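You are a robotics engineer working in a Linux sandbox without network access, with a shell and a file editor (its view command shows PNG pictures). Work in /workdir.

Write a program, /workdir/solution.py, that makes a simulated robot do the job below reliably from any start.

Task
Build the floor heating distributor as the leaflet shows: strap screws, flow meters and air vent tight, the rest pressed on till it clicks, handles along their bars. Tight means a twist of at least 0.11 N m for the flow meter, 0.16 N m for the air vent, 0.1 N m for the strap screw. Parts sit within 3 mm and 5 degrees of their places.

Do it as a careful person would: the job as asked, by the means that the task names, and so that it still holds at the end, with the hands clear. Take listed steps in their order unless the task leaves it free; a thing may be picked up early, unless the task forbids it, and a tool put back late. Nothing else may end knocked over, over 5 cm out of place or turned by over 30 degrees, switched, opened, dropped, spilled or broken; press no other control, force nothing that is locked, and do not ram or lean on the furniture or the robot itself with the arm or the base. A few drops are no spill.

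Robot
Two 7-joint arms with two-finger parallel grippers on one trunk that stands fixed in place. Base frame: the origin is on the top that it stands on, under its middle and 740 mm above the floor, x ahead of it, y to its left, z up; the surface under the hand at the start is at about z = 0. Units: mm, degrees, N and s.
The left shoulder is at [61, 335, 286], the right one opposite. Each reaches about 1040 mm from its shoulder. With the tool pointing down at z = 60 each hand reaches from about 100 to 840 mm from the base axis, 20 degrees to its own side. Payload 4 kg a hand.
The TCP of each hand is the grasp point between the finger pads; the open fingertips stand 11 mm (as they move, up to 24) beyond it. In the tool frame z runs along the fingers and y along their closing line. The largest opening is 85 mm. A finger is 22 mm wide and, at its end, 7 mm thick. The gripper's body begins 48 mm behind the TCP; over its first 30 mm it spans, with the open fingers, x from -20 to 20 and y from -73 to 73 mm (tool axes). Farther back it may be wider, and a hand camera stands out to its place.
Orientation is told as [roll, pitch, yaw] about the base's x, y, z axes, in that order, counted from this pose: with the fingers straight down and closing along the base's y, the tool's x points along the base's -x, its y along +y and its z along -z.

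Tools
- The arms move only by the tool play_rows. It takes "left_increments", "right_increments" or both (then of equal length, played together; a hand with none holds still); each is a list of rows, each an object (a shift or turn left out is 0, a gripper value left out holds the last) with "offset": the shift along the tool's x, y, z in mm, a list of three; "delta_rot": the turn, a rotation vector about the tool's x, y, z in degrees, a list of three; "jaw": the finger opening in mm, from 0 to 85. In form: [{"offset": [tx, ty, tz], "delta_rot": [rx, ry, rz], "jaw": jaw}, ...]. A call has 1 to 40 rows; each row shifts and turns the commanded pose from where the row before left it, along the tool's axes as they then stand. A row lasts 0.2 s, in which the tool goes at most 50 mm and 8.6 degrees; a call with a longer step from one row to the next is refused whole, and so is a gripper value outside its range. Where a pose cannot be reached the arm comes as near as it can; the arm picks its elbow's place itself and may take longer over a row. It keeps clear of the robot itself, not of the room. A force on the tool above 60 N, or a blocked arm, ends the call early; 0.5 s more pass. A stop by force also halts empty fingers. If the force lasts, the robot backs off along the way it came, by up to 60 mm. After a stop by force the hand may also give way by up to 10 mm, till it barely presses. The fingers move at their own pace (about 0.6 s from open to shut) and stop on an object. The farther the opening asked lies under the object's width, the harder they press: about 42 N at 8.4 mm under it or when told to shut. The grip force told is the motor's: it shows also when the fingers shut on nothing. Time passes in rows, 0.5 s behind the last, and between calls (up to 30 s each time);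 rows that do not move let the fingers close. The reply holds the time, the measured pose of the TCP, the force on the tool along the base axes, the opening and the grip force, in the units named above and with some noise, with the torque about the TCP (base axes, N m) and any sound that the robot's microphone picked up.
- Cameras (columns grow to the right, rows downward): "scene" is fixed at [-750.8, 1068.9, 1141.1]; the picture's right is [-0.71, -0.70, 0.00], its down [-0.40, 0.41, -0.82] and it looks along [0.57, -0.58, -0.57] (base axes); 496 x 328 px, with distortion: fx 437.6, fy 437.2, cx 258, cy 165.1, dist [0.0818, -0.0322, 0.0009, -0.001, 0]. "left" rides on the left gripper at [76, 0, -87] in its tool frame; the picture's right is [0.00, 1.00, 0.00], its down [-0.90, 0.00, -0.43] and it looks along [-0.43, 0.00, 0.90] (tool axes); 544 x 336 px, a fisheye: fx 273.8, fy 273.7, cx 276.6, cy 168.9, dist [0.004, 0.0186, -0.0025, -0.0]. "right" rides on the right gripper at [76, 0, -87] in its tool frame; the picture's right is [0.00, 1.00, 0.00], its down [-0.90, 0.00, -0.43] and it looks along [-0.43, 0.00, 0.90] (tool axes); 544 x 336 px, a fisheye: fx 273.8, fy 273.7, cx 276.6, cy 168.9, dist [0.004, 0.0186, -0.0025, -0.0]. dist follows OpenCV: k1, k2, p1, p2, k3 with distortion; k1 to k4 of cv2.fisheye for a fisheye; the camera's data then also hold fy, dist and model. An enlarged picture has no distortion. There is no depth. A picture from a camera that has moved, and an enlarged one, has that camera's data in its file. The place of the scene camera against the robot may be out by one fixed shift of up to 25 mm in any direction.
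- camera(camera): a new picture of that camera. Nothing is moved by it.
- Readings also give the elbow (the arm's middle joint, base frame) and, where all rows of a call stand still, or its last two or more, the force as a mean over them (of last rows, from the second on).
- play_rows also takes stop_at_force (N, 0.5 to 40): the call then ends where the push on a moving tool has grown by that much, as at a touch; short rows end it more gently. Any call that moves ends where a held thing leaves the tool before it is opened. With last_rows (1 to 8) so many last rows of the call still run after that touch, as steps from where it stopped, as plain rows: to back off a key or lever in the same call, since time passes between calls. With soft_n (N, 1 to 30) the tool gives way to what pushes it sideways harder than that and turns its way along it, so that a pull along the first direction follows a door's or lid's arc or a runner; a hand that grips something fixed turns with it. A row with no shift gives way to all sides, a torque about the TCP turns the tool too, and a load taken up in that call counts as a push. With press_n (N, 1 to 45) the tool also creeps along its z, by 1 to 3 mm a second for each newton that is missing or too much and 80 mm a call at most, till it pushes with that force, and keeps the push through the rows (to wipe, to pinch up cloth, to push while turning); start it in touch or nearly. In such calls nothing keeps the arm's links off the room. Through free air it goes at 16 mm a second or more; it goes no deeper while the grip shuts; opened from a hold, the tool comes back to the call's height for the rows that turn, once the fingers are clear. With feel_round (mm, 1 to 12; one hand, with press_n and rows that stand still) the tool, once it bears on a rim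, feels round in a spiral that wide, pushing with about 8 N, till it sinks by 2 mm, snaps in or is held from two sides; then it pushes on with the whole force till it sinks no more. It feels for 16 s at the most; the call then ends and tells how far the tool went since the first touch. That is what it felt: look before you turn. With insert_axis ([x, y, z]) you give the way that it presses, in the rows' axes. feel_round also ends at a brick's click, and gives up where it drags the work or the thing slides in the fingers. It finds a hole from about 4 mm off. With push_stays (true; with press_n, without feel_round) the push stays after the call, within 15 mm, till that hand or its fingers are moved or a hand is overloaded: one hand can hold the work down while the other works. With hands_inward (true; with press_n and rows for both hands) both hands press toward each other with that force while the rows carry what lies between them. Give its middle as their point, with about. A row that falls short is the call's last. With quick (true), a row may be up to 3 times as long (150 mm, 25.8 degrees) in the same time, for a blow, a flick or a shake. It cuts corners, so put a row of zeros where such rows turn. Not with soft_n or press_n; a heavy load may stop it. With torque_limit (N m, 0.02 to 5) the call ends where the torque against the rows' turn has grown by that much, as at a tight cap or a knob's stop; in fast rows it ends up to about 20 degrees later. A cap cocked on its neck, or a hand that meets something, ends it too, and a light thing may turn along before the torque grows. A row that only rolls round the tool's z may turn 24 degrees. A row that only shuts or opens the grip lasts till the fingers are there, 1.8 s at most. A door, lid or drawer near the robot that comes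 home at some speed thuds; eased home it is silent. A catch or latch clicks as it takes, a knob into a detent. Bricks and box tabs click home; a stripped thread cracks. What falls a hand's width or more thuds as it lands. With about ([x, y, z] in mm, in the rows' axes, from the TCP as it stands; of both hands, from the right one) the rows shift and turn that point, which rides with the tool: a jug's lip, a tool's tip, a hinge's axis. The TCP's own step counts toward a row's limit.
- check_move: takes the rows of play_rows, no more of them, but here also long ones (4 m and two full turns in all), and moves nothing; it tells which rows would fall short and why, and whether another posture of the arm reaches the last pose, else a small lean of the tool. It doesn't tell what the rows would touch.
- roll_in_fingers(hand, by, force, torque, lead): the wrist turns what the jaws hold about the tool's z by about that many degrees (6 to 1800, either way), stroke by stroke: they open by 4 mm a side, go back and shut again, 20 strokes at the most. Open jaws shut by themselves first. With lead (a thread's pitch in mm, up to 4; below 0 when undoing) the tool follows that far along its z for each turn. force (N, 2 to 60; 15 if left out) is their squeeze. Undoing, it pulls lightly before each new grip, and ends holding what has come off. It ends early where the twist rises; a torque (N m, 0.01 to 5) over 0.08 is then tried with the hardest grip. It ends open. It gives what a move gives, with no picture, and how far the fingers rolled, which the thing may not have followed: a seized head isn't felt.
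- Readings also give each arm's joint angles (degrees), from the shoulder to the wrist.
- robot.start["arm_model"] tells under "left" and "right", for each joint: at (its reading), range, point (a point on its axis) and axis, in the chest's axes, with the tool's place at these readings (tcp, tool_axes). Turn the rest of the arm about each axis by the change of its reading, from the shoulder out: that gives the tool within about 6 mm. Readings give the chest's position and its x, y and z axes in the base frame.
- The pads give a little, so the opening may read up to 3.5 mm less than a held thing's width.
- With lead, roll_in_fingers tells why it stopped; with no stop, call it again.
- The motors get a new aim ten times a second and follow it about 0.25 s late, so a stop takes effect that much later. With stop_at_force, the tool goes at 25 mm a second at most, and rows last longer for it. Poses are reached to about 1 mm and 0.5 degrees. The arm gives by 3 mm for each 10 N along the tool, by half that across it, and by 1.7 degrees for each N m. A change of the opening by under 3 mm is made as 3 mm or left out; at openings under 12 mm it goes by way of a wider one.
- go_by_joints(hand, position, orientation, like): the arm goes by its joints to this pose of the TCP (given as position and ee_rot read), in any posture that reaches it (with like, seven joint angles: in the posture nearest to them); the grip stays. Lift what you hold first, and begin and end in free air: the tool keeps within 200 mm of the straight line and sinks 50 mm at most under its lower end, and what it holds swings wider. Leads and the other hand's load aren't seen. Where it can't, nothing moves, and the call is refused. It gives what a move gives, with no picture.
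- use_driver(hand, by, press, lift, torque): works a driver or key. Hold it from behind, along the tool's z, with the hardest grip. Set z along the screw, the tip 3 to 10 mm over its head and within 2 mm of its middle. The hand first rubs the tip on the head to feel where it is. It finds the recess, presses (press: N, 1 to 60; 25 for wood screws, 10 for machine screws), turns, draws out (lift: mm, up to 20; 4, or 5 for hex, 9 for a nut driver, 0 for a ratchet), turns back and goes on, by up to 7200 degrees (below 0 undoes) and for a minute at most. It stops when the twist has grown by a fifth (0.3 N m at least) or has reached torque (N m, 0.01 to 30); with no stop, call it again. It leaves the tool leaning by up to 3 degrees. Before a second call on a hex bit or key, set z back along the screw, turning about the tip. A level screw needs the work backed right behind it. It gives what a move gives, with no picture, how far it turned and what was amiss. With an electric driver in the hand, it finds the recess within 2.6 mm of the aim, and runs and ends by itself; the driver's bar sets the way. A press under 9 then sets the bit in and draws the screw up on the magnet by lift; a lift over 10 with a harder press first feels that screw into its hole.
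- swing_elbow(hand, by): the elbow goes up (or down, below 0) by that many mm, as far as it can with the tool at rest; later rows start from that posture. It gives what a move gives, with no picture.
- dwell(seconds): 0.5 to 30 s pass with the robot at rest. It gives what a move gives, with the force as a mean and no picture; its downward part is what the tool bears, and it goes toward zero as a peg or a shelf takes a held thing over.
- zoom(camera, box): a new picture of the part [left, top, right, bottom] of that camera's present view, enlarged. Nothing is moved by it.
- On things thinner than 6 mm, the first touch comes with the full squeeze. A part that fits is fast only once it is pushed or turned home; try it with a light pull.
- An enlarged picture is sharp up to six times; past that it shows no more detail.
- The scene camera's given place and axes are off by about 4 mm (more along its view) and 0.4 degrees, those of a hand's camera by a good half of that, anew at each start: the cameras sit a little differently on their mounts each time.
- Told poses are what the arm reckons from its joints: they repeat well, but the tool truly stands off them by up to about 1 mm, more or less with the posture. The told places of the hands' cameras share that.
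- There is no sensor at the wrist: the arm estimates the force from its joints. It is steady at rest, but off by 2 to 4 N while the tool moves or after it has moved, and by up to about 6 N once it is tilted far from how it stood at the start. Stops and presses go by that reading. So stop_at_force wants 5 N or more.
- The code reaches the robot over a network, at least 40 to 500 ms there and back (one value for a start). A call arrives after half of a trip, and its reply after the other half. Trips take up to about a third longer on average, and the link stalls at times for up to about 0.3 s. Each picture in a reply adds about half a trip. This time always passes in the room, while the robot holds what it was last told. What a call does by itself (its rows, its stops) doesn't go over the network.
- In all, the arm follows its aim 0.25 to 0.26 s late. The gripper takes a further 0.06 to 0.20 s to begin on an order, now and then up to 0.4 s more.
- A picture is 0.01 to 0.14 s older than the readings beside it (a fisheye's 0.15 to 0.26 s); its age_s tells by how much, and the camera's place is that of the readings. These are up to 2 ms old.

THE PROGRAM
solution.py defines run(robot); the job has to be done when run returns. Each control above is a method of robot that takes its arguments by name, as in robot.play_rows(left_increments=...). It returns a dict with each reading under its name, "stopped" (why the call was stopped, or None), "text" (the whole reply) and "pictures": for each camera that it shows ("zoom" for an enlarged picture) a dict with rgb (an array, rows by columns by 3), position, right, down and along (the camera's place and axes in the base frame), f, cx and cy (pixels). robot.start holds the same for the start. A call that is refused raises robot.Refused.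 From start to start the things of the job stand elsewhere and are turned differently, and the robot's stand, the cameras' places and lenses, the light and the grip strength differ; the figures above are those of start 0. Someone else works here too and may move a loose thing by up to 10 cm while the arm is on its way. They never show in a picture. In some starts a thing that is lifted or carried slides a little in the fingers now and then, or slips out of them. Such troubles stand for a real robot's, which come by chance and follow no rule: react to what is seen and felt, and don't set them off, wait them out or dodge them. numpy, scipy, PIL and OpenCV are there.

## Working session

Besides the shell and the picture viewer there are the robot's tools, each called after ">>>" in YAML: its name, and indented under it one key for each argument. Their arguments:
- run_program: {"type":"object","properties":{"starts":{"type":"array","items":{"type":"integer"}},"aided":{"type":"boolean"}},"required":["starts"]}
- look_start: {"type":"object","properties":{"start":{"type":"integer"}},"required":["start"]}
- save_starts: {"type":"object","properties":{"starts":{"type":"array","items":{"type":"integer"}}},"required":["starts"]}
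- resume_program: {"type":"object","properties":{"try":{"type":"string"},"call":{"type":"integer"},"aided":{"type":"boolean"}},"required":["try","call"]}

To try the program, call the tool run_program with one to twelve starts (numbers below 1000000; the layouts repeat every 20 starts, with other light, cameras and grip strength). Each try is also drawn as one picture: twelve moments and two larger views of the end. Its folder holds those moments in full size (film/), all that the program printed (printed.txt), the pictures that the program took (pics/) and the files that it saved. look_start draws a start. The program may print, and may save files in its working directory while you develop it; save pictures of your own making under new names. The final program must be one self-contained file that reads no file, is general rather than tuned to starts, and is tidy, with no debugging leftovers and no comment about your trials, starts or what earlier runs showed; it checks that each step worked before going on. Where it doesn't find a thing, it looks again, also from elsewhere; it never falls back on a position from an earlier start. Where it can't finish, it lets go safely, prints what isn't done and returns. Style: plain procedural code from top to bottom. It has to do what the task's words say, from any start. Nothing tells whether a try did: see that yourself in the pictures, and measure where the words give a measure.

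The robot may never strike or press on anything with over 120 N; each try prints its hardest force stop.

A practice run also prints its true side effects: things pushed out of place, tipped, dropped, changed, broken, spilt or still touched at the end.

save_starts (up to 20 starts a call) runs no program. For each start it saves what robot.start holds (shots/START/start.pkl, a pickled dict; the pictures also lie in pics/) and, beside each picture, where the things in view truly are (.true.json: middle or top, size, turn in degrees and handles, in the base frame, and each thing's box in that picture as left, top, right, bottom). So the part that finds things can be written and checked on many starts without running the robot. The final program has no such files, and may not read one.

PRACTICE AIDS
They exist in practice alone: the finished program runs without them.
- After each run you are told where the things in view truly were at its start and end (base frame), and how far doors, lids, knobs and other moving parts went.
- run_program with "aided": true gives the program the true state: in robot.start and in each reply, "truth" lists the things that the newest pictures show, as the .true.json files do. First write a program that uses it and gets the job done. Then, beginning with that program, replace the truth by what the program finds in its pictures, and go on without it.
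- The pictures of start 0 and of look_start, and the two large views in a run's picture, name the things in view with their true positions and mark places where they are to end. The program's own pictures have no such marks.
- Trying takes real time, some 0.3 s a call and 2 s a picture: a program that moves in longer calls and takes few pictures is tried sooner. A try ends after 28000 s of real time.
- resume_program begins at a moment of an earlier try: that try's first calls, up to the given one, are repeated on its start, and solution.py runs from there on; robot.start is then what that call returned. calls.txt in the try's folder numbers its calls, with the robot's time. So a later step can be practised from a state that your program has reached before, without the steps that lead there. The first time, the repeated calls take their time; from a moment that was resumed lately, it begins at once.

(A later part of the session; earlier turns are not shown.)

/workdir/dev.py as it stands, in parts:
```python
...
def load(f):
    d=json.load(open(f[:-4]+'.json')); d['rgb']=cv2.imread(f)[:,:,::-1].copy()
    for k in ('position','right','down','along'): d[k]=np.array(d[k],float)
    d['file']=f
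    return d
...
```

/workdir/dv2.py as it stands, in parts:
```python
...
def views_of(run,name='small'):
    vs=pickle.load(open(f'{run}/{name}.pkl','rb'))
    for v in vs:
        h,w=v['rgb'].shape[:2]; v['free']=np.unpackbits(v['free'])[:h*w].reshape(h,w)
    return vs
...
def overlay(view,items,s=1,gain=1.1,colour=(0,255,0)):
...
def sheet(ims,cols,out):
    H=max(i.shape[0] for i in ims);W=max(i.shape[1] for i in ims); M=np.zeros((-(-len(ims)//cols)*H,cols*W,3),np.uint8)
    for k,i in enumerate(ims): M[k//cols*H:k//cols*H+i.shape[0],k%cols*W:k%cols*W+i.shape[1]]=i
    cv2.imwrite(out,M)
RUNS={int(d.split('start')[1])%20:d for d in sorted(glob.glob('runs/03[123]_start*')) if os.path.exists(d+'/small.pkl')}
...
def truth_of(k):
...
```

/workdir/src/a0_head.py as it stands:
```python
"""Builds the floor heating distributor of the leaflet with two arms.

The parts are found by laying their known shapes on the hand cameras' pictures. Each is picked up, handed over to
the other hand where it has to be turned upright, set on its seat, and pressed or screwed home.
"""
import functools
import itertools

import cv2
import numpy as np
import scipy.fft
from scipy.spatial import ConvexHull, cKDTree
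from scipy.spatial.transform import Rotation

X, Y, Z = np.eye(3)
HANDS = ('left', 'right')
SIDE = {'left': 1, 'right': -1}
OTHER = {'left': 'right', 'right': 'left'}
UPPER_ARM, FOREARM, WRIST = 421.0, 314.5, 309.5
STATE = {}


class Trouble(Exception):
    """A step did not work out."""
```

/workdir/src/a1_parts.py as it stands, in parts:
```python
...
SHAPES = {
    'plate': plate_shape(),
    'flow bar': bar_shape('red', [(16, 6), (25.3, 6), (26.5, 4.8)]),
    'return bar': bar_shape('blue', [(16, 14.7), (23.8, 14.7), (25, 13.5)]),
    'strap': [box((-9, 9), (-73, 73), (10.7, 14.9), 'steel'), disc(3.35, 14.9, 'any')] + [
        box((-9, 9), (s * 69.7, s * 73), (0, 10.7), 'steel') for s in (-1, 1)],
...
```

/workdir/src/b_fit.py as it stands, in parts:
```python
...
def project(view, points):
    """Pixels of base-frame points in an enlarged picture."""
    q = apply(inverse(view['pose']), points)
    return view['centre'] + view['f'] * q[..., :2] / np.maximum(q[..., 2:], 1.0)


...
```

```bash
cd /workdir && cat src/h_handle.py src/i_fit.py src/z_run.py
```

```text
# ---------------------------------------------------------------- picking up, handing over and putting down

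def holder(part):
    return next((hand for hand in HANDS if STATE['held'][hand] is part), None)


def held_pose(hand):
    """Brings the pose of what a hand holds up to date."""
    part = STATE['held'][hand]
    part['pose'] = tool_of(hand) @ part['grasp']
    return part['pose']


def frame_size(part):
    return min(LENGTHS[part['kind']] * 1.15 + 50, 380)


def come_over(hand, low):
    """Travels to a pose clear above a low one, in a posture that can go down to it."""
    rise = headroom(airspace(), low, load_skin(hand))
    posture = descent(hand, low, rise)
    if posture is None:
        raise Trouble(f'the {hand} hand cannot reach there')
    travel(hand, shift(z=rise) @ low, posture)


def feel_way(hand, goal, force=6, gentle=14):
    """Goes straight to a pose, slowly at the end, and stops at a touch; returns how far it stayed off."""
    way = STATE['aim'][hand][:3, 3] - goal[:3, 3]
    poses, near = [goal], STATE['aim'][hand]
    if np.linalg.norm(way) > gentle:
        near = shift(*unit(way) * gentle) @ goal
        poses = between(STATE['aim'][hand], near, 5) + between(near, goal, 2.01) + poses
    else:
        poses = between(near, goal, 2.01) + poses
    play(hand, poses, stop_at_force=force)
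    return (tool_of(hand)[:3, 3] - goal[:3, 3]) @ unit(way)


def grips(hand, width):
    return max(width - 4.5, 1.5) < opening_of(hand) < width + 3.5


def take(hand, part, width, rough=False):
    """Shuts the fingers on a part that lies between them."""
    set_jaws(hand, 0)
    width = min(opening_of(hand), width) if rough else width
    log('  grip', hand, opening_of(hand), 'of', width, quiet=True)  #dev
    if not grips(hand, width):
        opened = opening_of(hand)
        set_jaws(hand, max(opened, width) + 12)
        raise Trouble(f'the fingers shut to {opened:.0f} mm on the {part["kind"]}')
    grasp = inverse(tool_of(hand)) @ part['pose']
    STATE['held'] = {other: part if other == hand else None for other in HANDS}
    part.update(grasp=grasp, width=width, rough=rough, troubles=0)


def let_go(hand, more=10):
    part = STATE['held'][hand]
    held_pose(hand)
    set_jaws(hand, part['width'] + more)
    STATE['held'][hand] = None


def pick(part, seat):
    """Looks closely at a loose part and picks it up."""
    plan = plan_pick(part, seat, standing(but=part))
    hand = use(plan['hand'] if plan else nearer_hand(middle_of(part)))
    set_jaws(hand, 85)
    first = look_at(hand, middle_of(part), frame_size(part), 170 + 0.6 * frame_size(part), (0, 15, -15, 30))
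    if first and measure(part, [first]) < 0.38:
        forget(part)
        raise Trouble(f'the {part["kind"]} is not where it was')
    plan = plan_pick(part, seat, standing(but=part))
    if plan is None:
        raise Trouble(f'there is no room to take the {part["kind"]}')
    hand = use(plan['hand'])
    log('pick', part['kind'], hand, middle_of(part).round(), 'cost %.1f' % plan['cost'], 'tilt %.0f' % angle_between(plan['tool'][:3, 2], -Z), plan['leads on'])  #dev
    set_jaws(hand, plan['opening'])
    part.setdefault('tried', []).append((hand, plan['tool']))
    come_over(hand, plan['tool'])
    above = max(12 - gap(widened(height_map([part]), 30), apply(plan['tool'], load_skin(hand))), 20)
    if tool_of(hand)[2, 3] > plan['tool'][2, 3] + above + 25 and feel_way(hand, shift(z=above) @ plan['tool'], 8, 0) > 5:
        raise Trouble(f'something is in the way to the {part["kind"]}')
    rest(hand, 1)
    views = [view for view in (first, snap(hand, middle_of(part), frame_size(part))) if view]
    if measure(part, views) < 0.3:
        raise Trouble(f'the {part["kind"]} has moved')
    options = [option for option in pinch_options(part, standing(but=part)) if abs(option['width'] - plan['width']) < 3]
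    pinch = min(options, key=lambda option: miss(option['tool'], plan['tool']) + option['cost'] / 10, default=None)
    if pinch is None or miss(pinch['tool'], plan['tool']) > 10:
        part['tried'].pop()
        raise Trouble(f'the {part["kind"]} lies otherwise than thought')
    move(hand, shift(z=tool_of(hand)[2, 3] - pinch['tool'][2, 3]) @ pinch['tool'], jaw=pinch['opening'], within=1)
    if (left := feel_way(hand, pinch['tool'], 8)) > 2:
        raise Trouble(f'the fingers met something {left:.0f} mm over the {part["kind"]}')
    part['up'] = part['pose'][2, :3].copy()
    take(hand, part, pinch['width'], pinch.get('rough'))
    part['grasp'] = centred(inverse(pinch['tool']) @ part['pose'], part['grasp'])
    part['tried'].pop()
    move(hand, shift(z=12) @ pinch['tool'], 4)
    back_out(hand, airspace())
    if plan['leads on']:
        check_hold(hand)


def centred(planned, found):
    """The fingers bring a part to their middle and in line; along the pads it stays as it was found."""
    return shift(*(found - planned)[:3, 3] * [1, 0, 1]) @ planned


def see_hold(hand, camera):
    """A picture of what a hand holds, taken by either hand's camera."""
    part = STATE['held'][hand]
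    held_pose(hand)
    return between_fingers(snap(camera, middle_of(part), frame_size(part)))


def check_hold(hand):
    """Makes sure that a hand still holds its part, and measures how; returns whether the part has slid."""
    part = STATE['held'][hand]
    if not grips(hand, part['width']):
        raise Trouble(f'the {part["kind"]} is not held as it was')
    rest(hand, 1)
    view, shape, tool = see_hold(hand, hand), SHAPES[part['kind']], tool_of(hand)
    keep_case('h', [view], part, hand=hand)  #dev
    seen, edges = fit([view], shape, part['pose'], (0, 1, 2, 4), (4, 2, 1), tool, spread=(2, 3))
    motion = [seen @ inverse(part['pose'])]
    moved = np.abs(edge_slopes(view, edge_search(view, shape, part['pose'], 1, 100), motion)).max(initial=0)
    log('  hold', part['kind'], 'moved %.1f edges %.2f' % (moved, edges), 'w', opening_of(hand), change_of(part, seen, tool), off_truth(part)); draw('h_' + part['kind'], view, [part])  #dev
    if moved > 2 or edges < 0.25:
        remeasure_hold(hand, view)
        return True
    part['grasp'] = inverse(tool) @ fit([view], shape, part['pose'], (0, 1, 2), (2, 1), spread=(1.5, 3))[0]
    return False


def measure_hold(hand, views):
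    """Finds how a part lies between the pads from views by both cameras; only a screw's head can be held askew."""
    part, tool = STATE['held'][hand], tool_of(hand)
    keep_case('s', views, part, hand=hand)  #dev
    free = range(5) if part['kind'] == 'screw' and part['width'] > 8 else (0, 1, 2, 4)
    pinch = shift(z=fingertip(part['width']) - 7)
    guesses = [tool @ twisted(pinch, [x, 0, z, 0, tilt, 0]) @ part['grasp']
               for x, z, tilt in ((0, 0, 0), (6, 0, 0), (-6, 0, 0), (0, 0, 12), (0, 0, -12), (0, 6, 0), (0, -6, 0))]
    fits = [fit(views, SHAPES[part['kind']], guess, free, (5, 3, 2, 1), tool, spread=(3, 6)) for guess in guesses]
    pose, edges = max(fits, key=lambda fitted: fitted[1] + 0.04 * (fitted is fits[0]))
    log('  both', part['kind'], change_of(part, pose, tool), round(edges, 2), round(fits[0][1], 2), len(views), off_truth({**part, 'pose': pose})); [draw('s_' + part['kind'], v, [{**part, 'pose': pose}]) for v in views]  #dev
    if edges > 0.25:
        part.update(pose=pose, grasp=inverse(tool) @ pose)


def remeasure_hold(hand, view):
    """Brings the other hand's camera as a second eye."""
    part = STATE['held'][hand]
    side = look_at(OTHER[hand], middle_of(part), frame_size(part) + 20, 280, (55, -55, 40, -40), TURNS[:5])
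    measure_hold(hand, [view] + ([between_fingers(side)] if side else []))
    park(OTHER[hand])


def hand_over(giver, plan):
    """Passes a part to the other hand, which takes it along its axis."""
    taker, part, hold = OTHER[giver], STATE['held'][giver], plan['hold']
    tool, giver_posture, taker_posture = plan['meeting']
    park(taker)
    travel(giver, tool, giver_posture)
    set_jaws(taker, plan['width'] + 12)
    travel(taker, held_pose(giver) @ hold @ shift(z=-130), taker_posture)
    move(taker, part['pose'] @ hold @ shift(z=-42))
    rest(taker, 1)
    measure_hold(giver, [see_hold(giver, camera) for camera in HANDS])
    if not grips(giver, part['width']) or not grippers_clear(part['width'], plan['width'], part['grasp'] @ hold):
        raise Trouble(f'the {part["kind"]} has slid too far to be handed over')
    move(taker, part['pose'] @ hold @ shift(z=-42), within=1)
    if feel_way(taker, part['pose'] @ hold, 7, 8) > 2:
        raise Trouble(f'the {taker} hand met something at the handover')
    giver_width = part['width']
    take(taker, part, plan['width'])
    part.update(grasp=centred(inverse(hold), part['grasp']), up=Z)
    set_jaws(giver, giver_width + 12)
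    move(giver, STATE['aim'][giver] @ shift(z=-50), 25, jaw=giver_width + 12)
    set_jaws(giver, 85)
    measure_hold(taker, [see_hold(taker, camera) for camera in HANDS])
    move(giver, STATE['aim'][giver] @ shift(z=-80), 25)
    park(giver)


def put_aside(hand):
    """Lays what a hand holds on a free spot."""
    tool = plan_spot(use(hand), STATE['held'][hand])
    log('aside', STATE['held'][hand]['kind'], tool[:3, 3].round())  #dev
    come_over(hand, tool)
    feel_way(hand, shift(z=-0.5) @ tool, 5)
    part = STATE['held'][hand]
    let_go(hand)
    part['pose'] = settled(part)
    back_out(hand, airspace())


def recover():
    """After a trouble: notes what has been lost, and gets the hands up and apart."""
    for hand in HANDS:
        part = STATE['held'][hand]
        if part and opening_of(hand) < max(0.3 * part['width'], 1.5):
            held_pose(hand)
            STATE['held'][hand] = None
            forget(part)
        elif part:
            part['width'] = part['width'] if grips(hand, part['width']) else opening_of(hand)
            part['troubles'] += 1
    if ball_gap(*(skeleton(hand, joints_of(hand)) for hand in HANDS)) < 30:
        for hand in HANDS:
            if not STATE['held'][hand]:
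                move(hand, STATE['aim'][hand] @ shift(z=-130), 25)
    for hand in HANDS:
        back_out(hand, airspace())


# ---------------------------------------------------------------- fitting a part

# How far above its final place a part comes to rest before it is pressed or screwed home, and from how far above
# that it cannot miss its seat any more.
SEATING = {'flow bar': (0, 4), 'return bar': (0, 4), 'strap': (0, 1.1), 'screw': (6.2, 6.5), 'flow meter': (5.8, 1.8),
           'lock ring': (2, 2), 'actuator': (1.2, 2), 'thermometer': (5.6, 1.8), 'air vent': (5.6, 1.8), 'cap': (3, 1.5),
           'red handle': (4, 1.5), 'blue handle': (4, 1.5)}
TIGHT = {'screw': 0.1, 'flow meter': 0.11, 'air vent': 0.16}
UNLATCHED = ('flow bar', 'return bar', 'strap')


def leaflet_seats(plate):
    """The leaflet's steps in their order: each part's kind, the seat of what carries it, and its pose on that."""
    def seats(kind, hosts, poses):
        return [{'kind': kind, 'host': host, 'local': pose} for host in hosts for pose in poses]

    base = [{'part': plate}]
    flow = seats('flow bar', base, [shift(52, 0, 59.5) @ turn(Z, -90)])
    back = seats('return bar', base, [shift(-52, 0, 59.5) @ turn(Z, -90)])
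    straps = seats('strap', base, [shift(0, y, 64.9) @ turn(Z, 90) for y in (-92, 92)])
    meters = seats('flow meter', flow, [shift(x, 0, 16.3) for x in (-50, 0, 50)])
    vent = seats('air vent', flow, [shift(128, 0, 16.1)])
    bars = sorted(flow + back, key=lambda seat: min(
        [abs(middle_of(bar)[1] - plate['pose'][1, 3]) for bar in things_of(seat['kind'])], default=999))
    return (bars + straps + seats('screw', straps, [shift(z=-1.4)]) + meters + seats('lock ring', meters, [shift(z=12.5)])
            + seats('actuator', back, [shift(x, 0, 16.1) for x in (-50, 0, 50)])
            + seats('thermometer', back, [shift(128, 0, 15.3)]) + vent + seats('cap', vent, [shift(z=47)])
            + seats('blue handle', back, [shift(-142, 0, 25)]) + seats('red handle', flow, [shift(-142, 0, 25)]))


def press(hand, force, aside=np.zeros(3), **options):
    """Pushes straight down for a while, shifting aside or feeling round if told to; returns the tool's height."""
    shares = np.zeros(4) if options else np.minimum(np.arange(1, 15) / 6, 1)
    reply = play(hand, [STATE['aim'][hand] @ shift(*aside * share) for share in shares], press_n=force,
                 insert_axis=(-tool_of(hand)[2, :3]).tolist(), **options)
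    tool = tool_of(hand)
    for _ in range(5):
        STATE['aim'][hand] = shift(z=-0.3 * max(reply[hand + '_ft_force'][2] - 3, 0)) @ tool
        reply = play(hand, [tool] * 2)
        if reply[hand + '_ft_force'][2] < 8:
            break
    return tool[2, 3]


def look_at_seat(hand, seat):
    """From just above a seat, measures where the thing that carries it is."""
    host, part = seat['host']['part'], STATE['held'][hand]
    held_pose(hand)
    spots = [[x, 0, 0] for x in (-92, 92)] if 'bar' in part['kind'] else [[0, 0, 10]]
    views = [behind(snap(hand, apply(place_of(seat), spot), 190 if host['kind'] == 'plate' else 120),
                    standing(but=host) + [part]) for spot in spots]
    keep_case('t', views, host, hand=hand)  #dev
    pose, edges = fit(views, SHAPES[host['kind']], host['pose'], (0, 1), (2.5, 1.5, 1), count=1200)
    log('  host', host['kind'], (pose - host['pose'])[:2, 3].round(1), round(edges, 2), quiet=True); draw('t_' + part['kind'], views[0], [part, {**host, 'pose': pose}])  #dev
    if edges > 0.25 and miss(pose, host['pose']) < 4:
        host['pose'] = pose


def set_on(hand, seat, spin):
    """Lowers the held part onto its seat, feeling for it where need be; a push fit is pushed in at once."""
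    part = STATE['held'][hand]
    kind, (proud, engaged) = part['kind'], SEATING[part['kind']]
    come_over(use(hand), shift(z=proud) @ place_of(seat) @ turn(Z, spin) @ inverse(part['grasp']))
    if check_hold(hand) and plan_seating(hand, part, seat) is None:
        return
    look_at_seat(hand, seat)
    goal = shift(z=proud) @ place_of(seat) @ turn(Z, spin) @ inverse(part['grasp'])
    above = 8 - gap(widened(height_map(standing()), 4), apply(goal, load_skin(hand)))
    move(hand, shift(z=max(above, 0)) @ goal, within=0.8)
    snaps = STATE['snaps']
    left = feel_way(hand, shift(z=-3) @ goal, 5, 18) - 3
    log('  down', kind, (tool_of(hand) - goal)[:3, 3].round(1))  #dev
    if left > engaged:
        left = press(hand, 10 if kind in UNLATCHED else 7, feel_round=3 if kind == 'strap' else 4) - goal[2, 3]
        log('  felt', kind, (tool_of(hand) - goal)[:3, 3].round(1))  #dev
    if left > engaged and kind in UNLATCHED:
        left = press(hand, 10, aside=apply(inverse(tool_of(hand)), goal[:3, 3]) * Y) - goal[2, 3]
        log('  centred', kind, (tool_of(hand) - goal)[:3, 3].round(1))  #dev
    if left > engaged + 1.2 or not grips(hand, part['width']):
        back_out(hand, airspace())
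        if grips(hand, part['width']):
            remeasure_hold(hand, see_hold(hand, hand))
        raise Trouble(f'the {kind} did not go onto its seat')
    if kind not in TIGHT and kind not in UNLATCHED:
        press(hand, 28)
        log('  pushed', kind, (tool_of(hand) - goal)[:3, 3].round(1))  #dev
    let_go(hand, 8)
    part.update(seat=seat, pose=place_of(seat) @ turn(Z, spin), snapped=STATE['snaps'] > snaps)
    seat.update(part=part, hand=hand, tool=goal)


def upright_tool(seat):
    """The tool pointing down along the seat's axis, turned as when it set the part on, its middle on the seat."""
    return frame(place_of(seat)[:3, 3], -place_of(seat)[:3, 2], seat['tool'][:3, 1])


def touch_top(hand, seat, force=0):
    """Feels the top of a seated part with the fingertips, and may press it; returns how far it stands proud."""
    part, tool = seat['part'], upright_tool(seat)
    opening = 21 if part['kind'] == 'lock ring' else 0
    tool = shift(z=-gap(height_map([part]), apply(tool, gripper_skin(opening)))) @ tool
    clear = shift(z=SEATING[part['kind']][0] + 7) @ tool
    move(hand, shift(z=clear[2, 3] - tool_of(hand)[2, 3]) @ STATE['aim'][hand])
    move(hand, clear, jaw=opening)
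    set_jaws(hand, opening)
    proud = feel_way(hand, shift(z=-4) @ tool, 5, 20) - 4
    if force and proud > -3:
        proud = press(hand, force) - tool[2, 3]
    move(hand, clear)
    log('  top', part['kind'], round(proud, 1), 'force', force, 'snapped', part['snapped'], quiet=True)  #dev
    return proud


def press_home(hand, seat):
    """Presses a part from above unless it has clicked already; returns whether its height is right."""
    part = seat['part']
    return any(-2.5 < touch_top(hand, seat, force) < 1.4 for force in (0 if part['snapped'] else 45, 45, 45))


def screw_home(hand, seat):
    """Rolls a part in the fingers till it is tight; returns whether it is, and at its right height."""
    kind = seat['kind']
    point, _, width, depth, _ = PINCHES[kind][0]
    for _ in range(3):
        tool = shift(z=point[2] - depth + fingertip(width) + SEATING[kind][0] / 2) @ upright_tool(seat)
        set_jaws(hand, width + 8)
        move(hand, tool, 10, within=0.8)
        if kind == 'screw':
            feel_way(hand, shift(z=-4) @ tool, 5)
            move(hand, shift(z=tool_of(hand)[2, 3] + 0.8 - tool[2, 3]) @ tool, within=0.5)
            log('  floor', (tool_of(hand) - tool)[:3, 3].round(1), quiet=True)  #dev
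        stops = 0
        for _ in range(7):
            text = call('roll_in_fingers', hand=hand, by=1800 if not stops else 200, force=30, lead=0.05,
                        torque=1.5 * TIGHT[kind])['text']
            STATE['aim'][hand] = tool_of(hand)
            stops = stops + 1 if 'torque asked for' in text or 'too hard' in text else 0
            if stops == 2 or 'on nothing' in text:
                break
        proud = touch_top(hand, seat)
        if stops == 2 and abs(proud) < 2:
            return True
        if not -3 < proud < 13:
            break
    return False


# ---------------------------------------------------------------- the job

def loose_parts(*kinds):
    return [thing for thing in standing() if thing['kind'] in (kinds or COUNTS) and not thing.get('seat')]


def distance(a, b):
    """The gap between two things."""
    a, b = (apply(thing['pose'], SKINS[thing['kind']][::4]) for thing in (a, b))
    return cKDTree(a).query(b)[0].min()


def in_the_way(part, seat):
    """A loose part that lies where this one is to go, or that could not be taken any more once it is there."""
    fitted = {'kind': seat['kind'], 'pose': place_of(seat)}
    for other in loose_parts():
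        rest_of = [thing for thing in standing(but=other) if thing is not part]
        apart = distance(other, fitted)
        if other is not part and (apart < 15 or apart < 90 and not plan_pick(other, None, rest_of + [fitted])):
            if plan_pick(other, None, standing(but=other)):
                return other
    return None


def choose(seat):
    """The part to pick up next: one for the seat, or one that has to be moved aside first."""
    kind = seat['kind']
    if not loose_parts(kind):
        search(kind, STATE['last seen'].pop(kind, None))
    parts = sorted(loose_parts(kind), key=lambda part: np.linalg.norm(middle_of(part) - place_of(seat)[:3, 3]))
    for part in parts:
        if plan_pick(part, None, standing(but=part)):
            return in_the_way(part, seat) or part
    neighbours = sorted(loose_parts(), key=lambda other: distance(other, parts[0]))[1:]
    return next((other for other in neighbours if distance(other, parts[0]) < 60
                 and plan_pick(other, None, standing(but=other))), parts[0])


def make_fast(seat):
    """Screws or presses home the part that has been set on a seat; one that will not go counts as loose again."""
    hand = use(seat['hand'])
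    if np.linalg.norm((tool_of(hand) - seat['tool'])[:3, 3]) > 25:
        come_over(hand, seat['tool'])
    seat['done'] = (screw_home if seat['kind'] in TIGHT else press_home)(hand, seat)
    if not seat['done']:
        seat.pop('part')['seat'] = None
        raise Trouble(f'the {seat["kind"]} is not home')


def advance(seat):
    """Does the next thing that brings a part nearer to being home on this seat."""
    hand = next((hand for hand in HANDS if STATE['held'][hand]), None)
    part = STATE['held'].get(hand)
    if seat.get('part'):
        make_fast(seat)
    elif part is None:
        part = choose(seat)
        pick(part, seat if part['kind'] == seat['kind'] else None)
    elif part['kind'] != seat['kind'] or part['rough'] or part['troubles'] > 2:
        put_aside(hand)
    elif (spin := plan_seating(hand, part, seat)) is not None:
        set_on(hand, seat, spin)
    elif (plan := plan_handover(hand, part, seat)):
        hand_over(hand, plan)
    else:
        put_aside(hand)


def install(seat):
    """Fits one part, starting over from where things stand after each trouble."""
    troubles = 0
    for _ in range(40):
        try:
            advance(seat)
        except Trouble as trouble:
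            print(f'{trouble}; trying again')
            log('trouble', trouble, quiet=True)  #dev
            troubles += 5 if 'was found' in str(trouble) else 1
            if troubles > 11:
                raise
            recover()
        if seat.get('done'):
            seat.pop('maps', None)
            log('done', seat['kind'], quiet=True)  #dev
            return
    raise Trouble(f'the {seat["kind"]} could not be brought to its seat')


def find_cradles(places):
    """With the bars gone, the cradles that lay under them can be seen."""
    for place in places:
        if not any(np.linalg.norm(middle_of(cradle) - place) < 80 for cradle in things_of('cradle')):
            STATE['things'] += look_round('cradle', place, standing(), 0.7)


def finish():
    """Lays down whatever is still held, and takes the hands away."""
    for step in [recover] + [functools.partial(action, hand) for action in (put_down_if_held, park) for hand in HANDS]:
        try:
            step()
        except Trouble as trouble:
            print(trouble)


def put_down_if_held(hand):
    if STATE['held'][hand]:
        put_aside(hand)


def run(robot):
    seats = []
    try:
        wake(robot)
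        seats = leaflet_seats(survey())
        bar_places = [middle_of(bar) for bar in things_of('flow bar', 'return bar') if middle_of(bar)[2] > 38]
        for seat in seats:
            install(seat)
            if seat is seats[1]:
                find_cradles(bar_places)
    except Trouble as trouble:
        print(f'stopping, since {trouble}')
    finish()
    left = [seat['kind'] for seat in seats if not seat.get('done')] if seats else ['everything']
    print('not done: ' + ', '.join(left) if left else 'the distributor is built')
    log('end')  #dev
```

```bash
cd /workdir && cat tmp/mock.py && cat mk.sh && cat devlog.py && cat tmp/det1.py && cat ed.py
```

```text
exec(open('/workdir/dv2.py').read())
import traceback
class Fake:
    class Refused(Exception): pass
    def __init__(s,k):
        s.start=pickle.load(open(f'shots/{k}/start.pkl','rb')); s.t=0; s.n=0; s.w={h:85. for h in HANDS}; s.block={h:0 for h in HANDS}
        s.q={h:np.array(s.start[h+'_joint angles'],float) for h in HANDS}; s.cmd={}; s.low=99
    def reply(s,text=''):
        s.n+=1; r={'stopped':None,'text':text,'time':s.t}
        for h in HANDS:
            p=arm_pose(h,s.q[h])[0]
            r.update({h+'_position':p[:3,3].tolist(),h+'_ee_rot':Rotation.from_matrix((p@DOWN)[:3,:3]).as_euler('xyz',degrees=True).tolist(),h+'_joint angles':s.q[h].tolist(),h+'_grip_width':s.w[h],h+'_ft_force':[0,0,0]})
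        return r
    def play_rows(s,**a):
        for h in HANDS:
            for row in a.get(h+'_increments',[]):
                assert np.linalg.norm(row['offset'])<=50 and np.linalg.norm(row['delta_rot'])<=8.6,row
                s.cmd[h]=s.cmd.get(h,arm_pose(h,s.q[h])[0])@shift(*row['offset'])@turn(row['delta_rot'],1); s.t+=0.2
                q=follow(h,s.q[h],s.cmd[h],12)
                if q is None or joint_room(h,q)<0: print('   LIMIT',h,s.cmd[h][:3,3].round(),[f.name for f in traceback.extract_stack()[-7:-3]])
                else: s.q[h]=q
                if 'jaw' in row: s.w[h]=max(row['jaw'],s.block[h]); s.block[h]*=row['jaw']<=s.block[h]
        s.t+=.5; return s.reply()
    def go_by_joints(s,hand,position,orientation,like):
        g=shift(*position); g[:3,:3]=Rotation.from_euler('xyz',orientation,degrees=True).as_matrix(); g=g@DOWN
        q=follow(hand,np.array(like),g,12); s.t+=1+np.abs(q-s.q[hand]).max()/30; s.q[hand]=q; s.cmd[hand]=g; return s.reply()
    def roll_in_fingers(s,**a): s.t+=50; return s.reply('torque asked for')
def snap(hand,point,size): return {'x':1}
def between_fingers(v): return v
def measure(part,views):
    if rng.random()<NOISE and len(views)==1: part['pose']=shift(*rng.normal(0,1,2))@part['pose']
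    return .9
def check_hold(hand): held_pose(hand); return False
def measure_hold(*a): pass
def look_at_seat(*a): pass
def find_cradles(*a): pass
def log_call(*a): pass
def search(kind,near=None): raise Trouble(f'no {kind} was found')
_take,_top=take,touch_top
def take(hand,part,width,rough=False): STATE['robot'].block[hand]=width; _take(hand,part,width,rough)
def touch_top(*a): _top(*a); return 0
def log(*a,quiet=False):
    if a[0] in('aside','trouble') or VERB: EV.append(' '.join(map(str,a)))
    if a[0]=='pick': PICK.append(a[2][0]+a[5][5:]+('' if a[6] else '!'))
def survey():
    F=pickle.load(open(f'tmp/det_{K}.pkl','rb')); F=[{'kind':t['kind'],'pose':t['pose']} for t in F]
    for kind,pose,t in truth_of(K):
        if kind in COUNTS and not any(f['kind']==kind and np.linalg.norm(middle_of(f)-t['centre'])<20 for f in F): F.append({'kind':kind,'pose':pose})
        if 'bar' in kind:
            for f in F:
                if f['kind']==kind: f['pose']=pose
    STATE['things']=F
    return things_of('plate')[0]
VERB=bool(os.environ.get('V')); NOISE=float(os.environ.get('N',0))
for K in map(int,sys.argv[1:]):
    EV=[];PICK=[]; rng=np.random.default_rng(K+int(os.environ.get('S',0))); parked_balls.cache_clear(); t0=time.process_time(); R=Fake(K)
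    import io,contextlib
    out=io.StringIO()
    with contextlib.redirect_stdout(out): run(R)
    lines=[l for l in out.getvalue().splitlines() if 'trying again' not in l]
    print(K,'t',round(R.t),'calls',R.n,'cpu',round(time.process_time()-t0),'|',' '.join(PICK),'|','; '.join(lines),'\n    ',('\n' if VERB else '; ').join(EV),flush=True)
#!/bin/sh
# usage: ./mk.sh extra.py...   (src files in order, dev helpers, then the extras);  ./mk.sh final  (no dev lines)
cd /workdir; F="src/a0_head.py src/a_geom.py src/a1_parts.py src/a2_hand.py $(ls src/[b-z]*.py | LC_ALL=C sort)"
if [ "$1" = final ]; then cat $F | grep -v '#dev$' > solution.py; else cat $F devlog.py "$@" > solution.py; fi
python -m py_compile solution.py


import pickle, time, os
_N = [0, 0]
_LOG = open('log.txt', 'a') if __name__ != '__main__' else None
def log(*a, quiet=False):
    line = '%.0f #%d ' % (STATE['reading']['time'], _N[0]) + ' '.join(str(x.tolist() if isinstance(x, np.ndarray) else x) for x in a)
    if a[0] == 'end': line += ' cpu %.0f' % time.process_time()
    if _LOG: _LOG.write(line + '\n'); _LOG.flush()
    else: print(line)
def log_call(control, arguments, reply):
    _N[0] += 1
    extra = [l for l in reply['text'].splitlines() if not l.startswith(('time', 'left_', 'right_', 'chest')) and 'joints allow' not in l]
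    extra = [l.replace('the force on the tool changed by as much as was asked', 'touch').split('; the commanded pose')[0] for l in extra]
    if control != 'zoom' and (extra or reply['stopped']): log('    >', control, {k: v for k, v in arguments.items() if 'incr' not in k and k not in ('like', 'insert_axis')}, ' | '.join(extra)[:300])
def keep_views(name, views):
    if KEEP: pickle.dump([{**{k: v for k, v in w.items() if k not in ('maps', 'free')}, 'free': np.packbits(w['free'] > 0.5)} for w in views if w], open(name + '.pkl', 'wb'))
def draw(name, view, items):
    im = view['rgb'][:, :, ::-1].copy()
    for t in items:
        eye = apply(inverse(t['pose']), view['pose'][:3, 3]); sc = view['f'] / np.linalg.norm(eye)
        P, _ = outline(SHAPES[t['kind']], eye, 3 / sc)
        u = project(view, apply(t['pose'], P)).round().astype(int); u = u[((u >= 0) & (u < im.shape[1::-1])).all(1)]
        im[u[:, 1], u[:, 0]] = (0, 255, 0)
    _N[1] += 1
    cv2.imwrite('d%04d_%03d_%s.jpg' % (_N[0], _N[1], name.replace(' ', '_')), im, [1, 92])
def packed(w):
    return {**{k: v for k, v in w.items() if k not in ('maps', 'free', 'screens', 'rgb')}, 'free': np.packbits(w['free'] > 0.5), 'jpg': cv2.imencode('.jpg', w['rgb'], [1, 98, cv2.IMWRITE_JPEG_SAMPLING_FACTOR, cv2.IMWRITE_JPEG_SAMPLING_FACTOR_444])[1]}
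def plain(t): return {k: v for k, v in t.items() if k in ('kind', 'pose', 'grasp', 'width')}
def keep_case(name, views, part, **more):
    if KEEP: pickle.dump({'views': [packed(w) for w in views], 'part': plain(part), 'others': [plain(t) for t in standing(but=part)], 'tools': {h: tool_of(h) for h in HANDS}, **more}, open('c%04d_%s_%s.pkl' % (_N[0], name, part['kind'].replace(' ', '_')), 'wb'))
NAMES = {'bracket strap': 'strap', 'valve actuator': 'actuator', 'red valve handle': 'red handle', 'blue valve handle': 'blue handle', 'strap screw': 'screw'}
def off_truth(part):
    mid = apply(part['pose'], [-9.3, 0, -3]) if 'bar' in part['kind'] else middle_of(part)
    tr = STATE['reading'].get('truth') or []; tr = tr.get('things', []) if isinstance(tr, dict) else tr
    ts = [t for t in tr if NAMES.get(t['name'], t['name']) == part['kind']]
    if not ts: return ''
    t = min(ts, key=lambda t: np.linalg.norm(mid - t['centre']))
    if np.linalg.norm(mid - t['centre']) > 60: return ''
    return 'ERR %s tilt %.0f/%d' % ((mid - t['centre']).round().astype(int).tolist(), angle_between(part['pose'][:3, 2], Z), t['tilt'])
def change_of(part, pose, tool):
    return str((inverse(tool)[:3, :3] @ apply(pose - part['pose'], MIDDLES[part['kind']])).round(1).tolist()) + str(rotvec(inverse(tool) @ pose @ inverse(part['pose']) @ tool).round(1).tolist())
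KEEP = True
exec(open('/workdir/dv2.py').read())
cv2.setNumThreads(1)
def show(k,fs): print(k,' '.join(f"{f['kind']}{middle_of(f).round().astype(int).tolist()}:{f.get('score',0):.2f}".replace(', ',',') for f in fs),flush=True)
for k in map(int,sys.argv[1:]):
    t=time.time(); W=views_of(RUNS[k],'wide'); S=views_of(RUNS[k]); T=[]
    STATE['things']=[]; STATE['mount']={h:np.eye(4) for h in HANDS}
    f=identify(W,{'plate':1},least=0.3); T.append(time.time()-t); plate=f[0]
    if plate['pose'][0,0]<0: plate['pose']=plate['pose']@turn(Z,180)
    for h in []:
        vs=[v for v in S+W if v['hand']==h and (sample(v['free'],project(v,apply(plate['pose'],corners_of(SHAPES['plate']))))>0).mean()>0.25]
        sc=calibrate(h,vs,plate); m=STATE['mount'][h]; print(h,len(vs),m[:3,3].round(2),rotvec(m).round(2),round(sc,2),plate['pose'][:3,3].round(1))
    for v in S+W: v['pose']=v['told']@STATE['mount'][v['hand']]
    STATE['things']=[plate]; known=[plate,find_leaflet(W,plate['pose'])]; T.append(time.time()-t)
    C=lambda *ks:{q:COUNTS.get(q,1) for q in ks}
    for views,w,usual,least in ((W,C('flow bar','return bar','driver'),False,0.4),(W,{'cradle':2},True,0.66),(S,C('strap'),True,0.4),(S,C('flow meter','actuator','air vent','thermometer','red handle','blue handle','lock ring','block'),True,0.4),(S,C('screw','cap'),True,0.3)):
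        f=identify(views,w,known,usual,least); T.append(time.time()-t); known+=f
    pickle.dump(known,open(f'tmp/det_{k}.pkl','wb')); pickle.dump(STATE['mount'],open(f'tmp/mount_{k}.pkl','wb')); show(k,known); print(np.round(T,1))
def sub(f,a,b,n=1):
    f='/workdir/src/'+f; s=open(f).read(); assert s.count(a)>=1,(f,a); assert n!=1 or s.count(a)==1,(f,a,s.count(a)); open(f,'w').write(s.replace(a,b))
def swap(f,name,new):
    """replace top-level def name(...) by new text"""
    import re
    f='/workdir/src/'+f; s=open(f).read(); i=s.index('def '+name+'('); m=re.search(r'\n\n\n',s[i:]); j=i+m.start() if m else len(s.rstrip('\n'))
    open(f,'w').write(s[:i]+new.strip('\n')+s[j:])
```

```bash
cd /workdir && cat dv2.py && cat tmp/m0.txt | cut -c1-400 | tail -30; (python tmp/det1.py 7 & python tmp/det1.py 11; wait)
```

```text
import pickle,glob,re,os,sys,time,json
os.chdir('/workdir')
for f in ['src/a0_head.py','src/a_geom.py','src/a1_parts.py','src/a2_hand.py']+sorted(glob.glob('src/[b-z]*.py')): exec(compile(open(f).read(),f,'exec'))
def views_of(run,name='small'):
    vs=pickle.load(open(f'{run}/{name}.pkl','rb'))
    for v in vs:
        h,w=v['rgb'].shape[:2]; v['free']=np.unpackbits(v['free'])[:h*w].reshape(h,w)
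    return vs
def photo_mosaic(vs,z=10,s=1.0,box=(-70,760,-790,790)):
    xs=np.arange(box[1],box[0],-1/s); ys=np.arange(box[3],box[2],-1/s); P=np.dstack([*np.meshgrid(xs,ys,indexing='ij'),np.full((len(xs),len(ys)),z)])
    out=np.zeros(P.shape,np.uint8); best=np.full(P.shape[:2],1e9)
    for v in vs:
        u=project(v,P).astype(np.float32); c=on_plane(v,[272,272],z)[0]
        d=np.abs(P[...,:2]-c[:2]).max(2)+1e3*(cv2.remap(v['free'],u,None,1)<0.99); m=d<best
        out[m]=cv2.remap(v['rgb'],u,None,1)[m]; best[m]=d[m]
    return out[:,:,::-1].copy()
def overlay(view,items,s=1,gain=1.1,colour=(0,255,0)):
    im=cv2.resize(np.clip(view['rgb'][:,:,::-1]*gain,0,255).astype(np.uint8),None,fx=s,fy=s)
    for shape,pose in items:
        eye=apply(inverse(pose),view['pose'][:3,3]); sc=view['f']/np.linalg.norm(eye)
        P,_=outline(shape,eye,3/sc/s)
        for u in project(view,apply(pose,P)):
            x,y=((u+0.5)*s-0.5).round().astype(int)
            if 0<=x<im.shape[1] and 0<=y<im.shape[0]: im[y,x]=colour
    return im
def sheet(ims,cols,out):
    H=max(i.shape[0] for i in ims);W=max(i.shape[1] for i in ims); M=np.zeros((-(-len(ims)//cols)*H,cols*W,3),np.uint8)
    for k,i in enumerate(ims): M[k//cols*H:k//cols*H+i.shape[0],k%cols*W:k%cols*W+i.shape[1]]=i
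    cv2.imwrite(out,M)
RUNS={int(d.split('start')[1])%20:d for d in sorted(glob.glob('runs/03[123]_start*')) if os.path.exists(d+'/small.pkl')}
NAMES={'bracket strap':'strap','valve actuator':'actuator','red valve handle':'red handle','blue valve handle':'blue handle','strap screw':'screw'}
def truth_of(k):
    out=[]
    for f in glob.glob(f'shots/{k}/pics/*.true.json'):
        for t in json.load(open(f))['things']:
            kind=NAMES.get(t['name'],t['name'])
            if kind not in SHAPES or any(o[0]==kind and np.linalg.norm(np.subtract(o[2]['centre'],t['centre']))<3 for o in out): continue
            c=corners_of(SHAPES[kind]); mid=(c.min(0)+c.max(0))/2
            if 'bar' in kind: mid=np.array([-9.3,0,-3]); R=turn(Z,t['yaw'])@turn(X,t['tilt'])
            else: R=turn(Z,t['yaw'])@turn(Y,t['tilt'])
            out.append((kind,shift(*t['centre'])@R@shift(*-mid),t))
    return out
def log(*a,quiet=False): print(*a)
def draw(*a): pass
def offline(k):
    start=pickle.load(open(f'shots/{k}/start.pkl','rb'))
    STATE.update(reading=dict(start), chest=np.array(start['chest position']), model={}, aim={}, snaps=0,held=dict.fromkeys(HANDS), mount={h: np.eye(4) for h in HANDS})
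    for hand in HANDS:
        model = {name: np.array(value, float) for name, value in start['arm_model'][hand].items()}
        model.update(axis=unit(model['axis']), tool=frame(model['tcp'], *model['tool_axes'][:0:-1]))
        STATE['model'][hand], STATE['aim'][hand] = model, tool_of(hand)
def keep_case(*a,**k): pass
def off_truth(p): return ''
def change_of(part, pose, tool):
    return str((inverse(tool)[:3, :3] @ apply(pose - part['pose'], MIDDLES[part['kind']])).round(1).tolist()) + str(rotvec(inverse(tool) @ pose @ inverse(part['pose']) @ tool).round(1).tolist())
def case(f):
    c=pickle.load(open(f,'rb'))
    for v in c['views']:
        v['rgb']=cv2.imdecode(v.pop('jpg'),1); h,w=v['rgb'].shape[:2]; v['free']=np.unpackbits(v['free'])[:h*w].reshape(h,w)
    return c
0 t 1720 calls 721 cpu 31 | r0 r0 r0 l0 l0 r15! r0 r0 l0 l15 l0 l0 l0 r0 r0 r0 r0 l0 r15! l0 l0 | the distributor is built 
     aside screw [151.  55.  37.]
2 t 1825 calls 774 cpu 36 | r0! r0 l0 r0 l0 l0 l0 l15! r0 r0 l0 r0 l0 l0 l0 r0 r0 l15! l0 l0 r30! r0 r0 | the distributor is built 
     aside flow meter [171.  39.  39.]; aside flow meter [ 369. -165.   28.]; aside blue handle [ 326. -197.   27.]
4 t 417 calls 212 cpu 16 | l25 r0 l0 r0 l0 | stopping, since there is no room to take the screw; not done: screw, flow meter, flow meter, flow meter, lock ring, lock ring, lock ring, actuator, actuator, actuator, thermometer, air vent, cap, blue handle, red handle 
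     trouble there is no room to take the screw; trouble there is no room to take the screw; trouble there is no room to take the screw; trouble there is no room to take the screw; trouble there is no room to take the screw; trouble there is no room to take the screw; trouble there is no room to take the screw; trouble there is no room to take the screw; trouble there is no room to take the screw;
6 t 1795 calls 761 cpu 34 | r0 l15! l15! l0 l0 l0 l42! l0! r0 l0 l0 l30! l0 l0 l0 r15 l0 r0 r0 l0 l0 r0 l0 | the distributor is built 
     aside flow meter [195. -82.  22.]; aside flow meter [472. -73.  31.]; aside lock ring [163. -65.  27.]
8 t 1799 calls 759 cpu 64 | r0 r0 r0 r0 r0 l0 r0! l0 l0 l0 l0 r15! l0 r30 r0 r0 r0! l0 r0 l0 r0 l15! | the distributor is built 
     aside flow meter [300. 160.  26.]; aside thermometer [160.  60.  35.]
10 t 1326 calls 522 cpu 29 | r0! r0 l0 r0 r0 l0 l0 l0 l15 l0 r0 r0 l0 l0 l15 r42 l30 | stopping, since the left hand has no free way; the left hand has no free way; the left hand has no free way; not done: actuator, actuator, thermometer, air vent, cap, blue handle, red handle 
     aside strap [ 443. -393.   37.]; trouble the left hand has no free way; trouble the right hand has no free way; trouble the left hand has no free way; trouble the left hand has no free way; trouble the left hand has no free way; aside actuator [ 143. -110.   35.]; trouble the left hand has no free way; aside actuator [ 143. -110.   35.]; trouble the left hand has no free way; aside actuator [
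12 t 1759 calls 748 cpu 32 | l0 r0 r0 r0 r0 l0! l0 l0 l0 r15 l0 l0 l0 r30 r30! l0 r15 r0 l0 r0 r30! r0 r0 | the distributor is built 
     aside screw [460. 120.  25.]; aside actuator [260. 125.  31.]; aside blue handle [163.  46.  37.]
14 t 391 calls 197 cpu 25 | l0 r0 r0 r0 l0 | stopping, since there is no room to take the screw; not done: screw, flow meter, flow meter, flow meter, lock ring, lock ring, lock ring, actuator, actuator, actuator, thermometer, air vent, cap, blue handle, red handle 
     trouble there is no room to take the screw; trouble there is no room to take the screw; trouble there is no room to take the screw; trouble there is no room to take the screw; trouble there is no room to take the screw; trouble there is no room to take the screw; trouble there is no room to take the screw; trouble there is no room to take the screw; trouble there is no room to take the screw;
16 t 1813 calls 778 cpu 36 | l0 r0 l0 l0 l0 l0! r0 r15! l0 l30! l0 l0 l0 l0 l0 l0 r0 r30 l0 r0 l15! r0 r30! r0 | the distributor is built 
     aside screw [ 364. -186.   27.]; aside flow meter [ 322. -179.   22.]; aside flow meter [362. 324.  25.]; aside red handle [154. 103.  27.]
18 t 1740 calls 730 cpu 29 | r0 l0 l0 r0 r0 l42! l0 r0 r0 l15 l0 r0 l0 r0 r15 r0 r0 r0 r0 r0 l15! | the distributor is built 
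     aside screw [356. 220.  26.]
  flat 0.52 propped 0.70 [-2.1  1.9 -7.3] 2.5
  flat 0.42 propped 0.55 [-2.6 -0.1 -7.6] 2.3
  flat 0.62 propped 0.65 [-0.2  0.9 -0.3] 3.5
  flat 0.51 propped 0.47 [ 1.2  1.5 -9.2] 4.9
  flat 0.46 propped 0.49 [-0.1 -1.  -2.6] 3.5
  flat 0.50 propped 0.67 [ 1.2 -0.3 -7.1] 0.2
  flat 0.43 propped 0.52 [-0.1  0.6 -6.9] 0.2
  flat 0.40 propped 0.56 [ 2.4 -0.4 -7.5] 0.3
  flat 0.33 propped 0.41 [  1.    1.9 -13.9] 0.6
  flat 0.33 propped 0.39 [  3.3   2.1 -13. ] 1.0
  flat 0.33 propped 0.40 [  3.1   2.1 -13. ] 0.8
7 plate[320,-139,40]:0.54 leaflet[599,-29,133]:0.00 driver[480,-623,14]:0.71 return bar[457,-413,29]:0.67 flow bar[341,96,29]:0.65 cradle[353,-373,14]:0.76 cradle[342,49,14]:0.69 strap[427,-269,7]:0.93 strap[453,-62,7]:0.92 block[447,245,8]:0.97 actuator[215,-540,20]:0.90 red handle[274,196,10]:0.79 actuator[151,-236,20]:0.79 flow meter[295,272,10]:0.78 air vent[87,213,16]:0.73 flow meter[401,413,10]:0.71 actuator[323,-530,20]:0.68 thermometer[185,-389,13]:0.66 blue handle[476,-552,10]:0.62 flow meter[134,-93,10]:0.60 lock ring[208,23,8]:0.59 lock ring[124,-23,8]:0.53 cap[479,350,7]:0.70 screw[151,45,5]:0.57 screw[144,198,5]:0.42
[ 1.6  1.8 10.6 11.1 12.7 16.7 18. ]
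  flat 0.53 propped 0.65 [ 0.7 -0.3 11.2] 1.6
  flat 0.44 propped 0.53 [ 0.3 -0.1 11. ] 1.5
  flat 0.49 propped 0.44 [-4.8  1.6 -6.4] 12.2
  flat 0.41 propped 0.45 [-1.2  1.3 -7.6] 3.4
  flat 0.46 propped 0.52 [ 1.5  1.1 -9.4] 4.0
  flat 0.40 propped 0.42 [-0.7  0.7 -7.3] 1.9
  flat 0.62 propped 0.64 [-0.5 -0.1 -1.5] 0.3
  flat 0.51 propped 0.55 [-0.9 -0.  -2.3] 0.4
  flat 0.37 propped 0.38 [ 3.6 -0.3 -0. ] 3.5
  flat 0.40 propped 0.41 [ 0.4 -0.3  0.7] 2.2
  flat 0.38 propped 0.40 [0.2 0.1 1.1] 2.5
  flat 0.39 propped 0.41 [-0.   0.   1.7] 2.0
11 plate[320,-136,40]:0.62 leaflet[606,-74,133]:0.00 flow bar[347,97,47]:0.69 driver[366,-642,14]:0.67 return bar[348,-372,42]:0.64 cradle[323,57,14]:0.70 cradle[342,-331,14]:0.68 strap[488,-250,7]:0.95 strap[490,-50,7]:0.86 block[452,248,8]:0.97 actuator[269,-471,20]:0.87 thermometer[431,-473,13]:0.84 actuator[352,-444,20]:0.80 flow meter[542,322,10]:0.78 blue handle[110,-454,10]:0.77 lock ring[378,229,8]:0.76 flow meter[322,322,10]:0.75 actuator[527,-454,20]:0.74 air vent[558,181,16]:0.70 lock ring[360,152,8]:0.69 red handle[186,353,10]:0.59 flow meter[295,206,10]:0.57 cap[103,125,7]:0.66 screw[145,-37,5]:0.56 screw[109,256,5]:0.54
[ 1.4  1.5 10.5 11.1 13.  17.3 18.9]
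```

```bash
cd /workdir && cat > tmp/v1.py <<'E'
exec(open('/workdir/dv2.py').read())
ims=[]
for k in (7,11):
    S=views_of(RUNS[k]); F=pickle.load(open(f'tmp/det_{k}.pkl','rb'))
    leaf=[f for f in F if f['kind']=='leaflet'][0]; print(k,'leaflet',leaf['pose'][:3,3].round())
    T=[t for t in truth_of(k) if t[0]=='lock ring']; print([t[2]['centre'] for t in T])
    t=max(T,key=lambda t:t[2]['centre'][0]); c=np.array(t[2]['centre'],float)
    vs=sorted(S,key=lambda v:np.abs(project(v,c)-272).max())[:3]
    for v in vs:
        print(project(v,c).round(), v['pose'][:3,3].round())
        im=overlay(v,[(SHAPES['leaflet'],leaf['pose']),(SHAPES['lock ring'],t[1])]); ims.append(im)
sheet(ims,3,'tmp/o.jpg')
E
python tmp/v1.py
```

```text
7 leaflet [519. -29.  -0.]
[[210.0, 23.0, 8.0], [126.0, -20.0, 8.0], [548.0, 124.0, 8.0]]
[109. 137.] [439.  94. 510.]
[279. 451.] [629.  95. 510.]
[562.  32.] [439. 285. 511.]
11 leaflet [526. -74.   0.]
[[375.0, 227.0, 8.0], [357.0, 153.0, 8.0], [602.0, 116.0, 8.0]]
[257. 352.] [630.  96. 511.]
[67. 31.] [440.  96. 510.]
[597. 315.] [630. 285. 510.]
```

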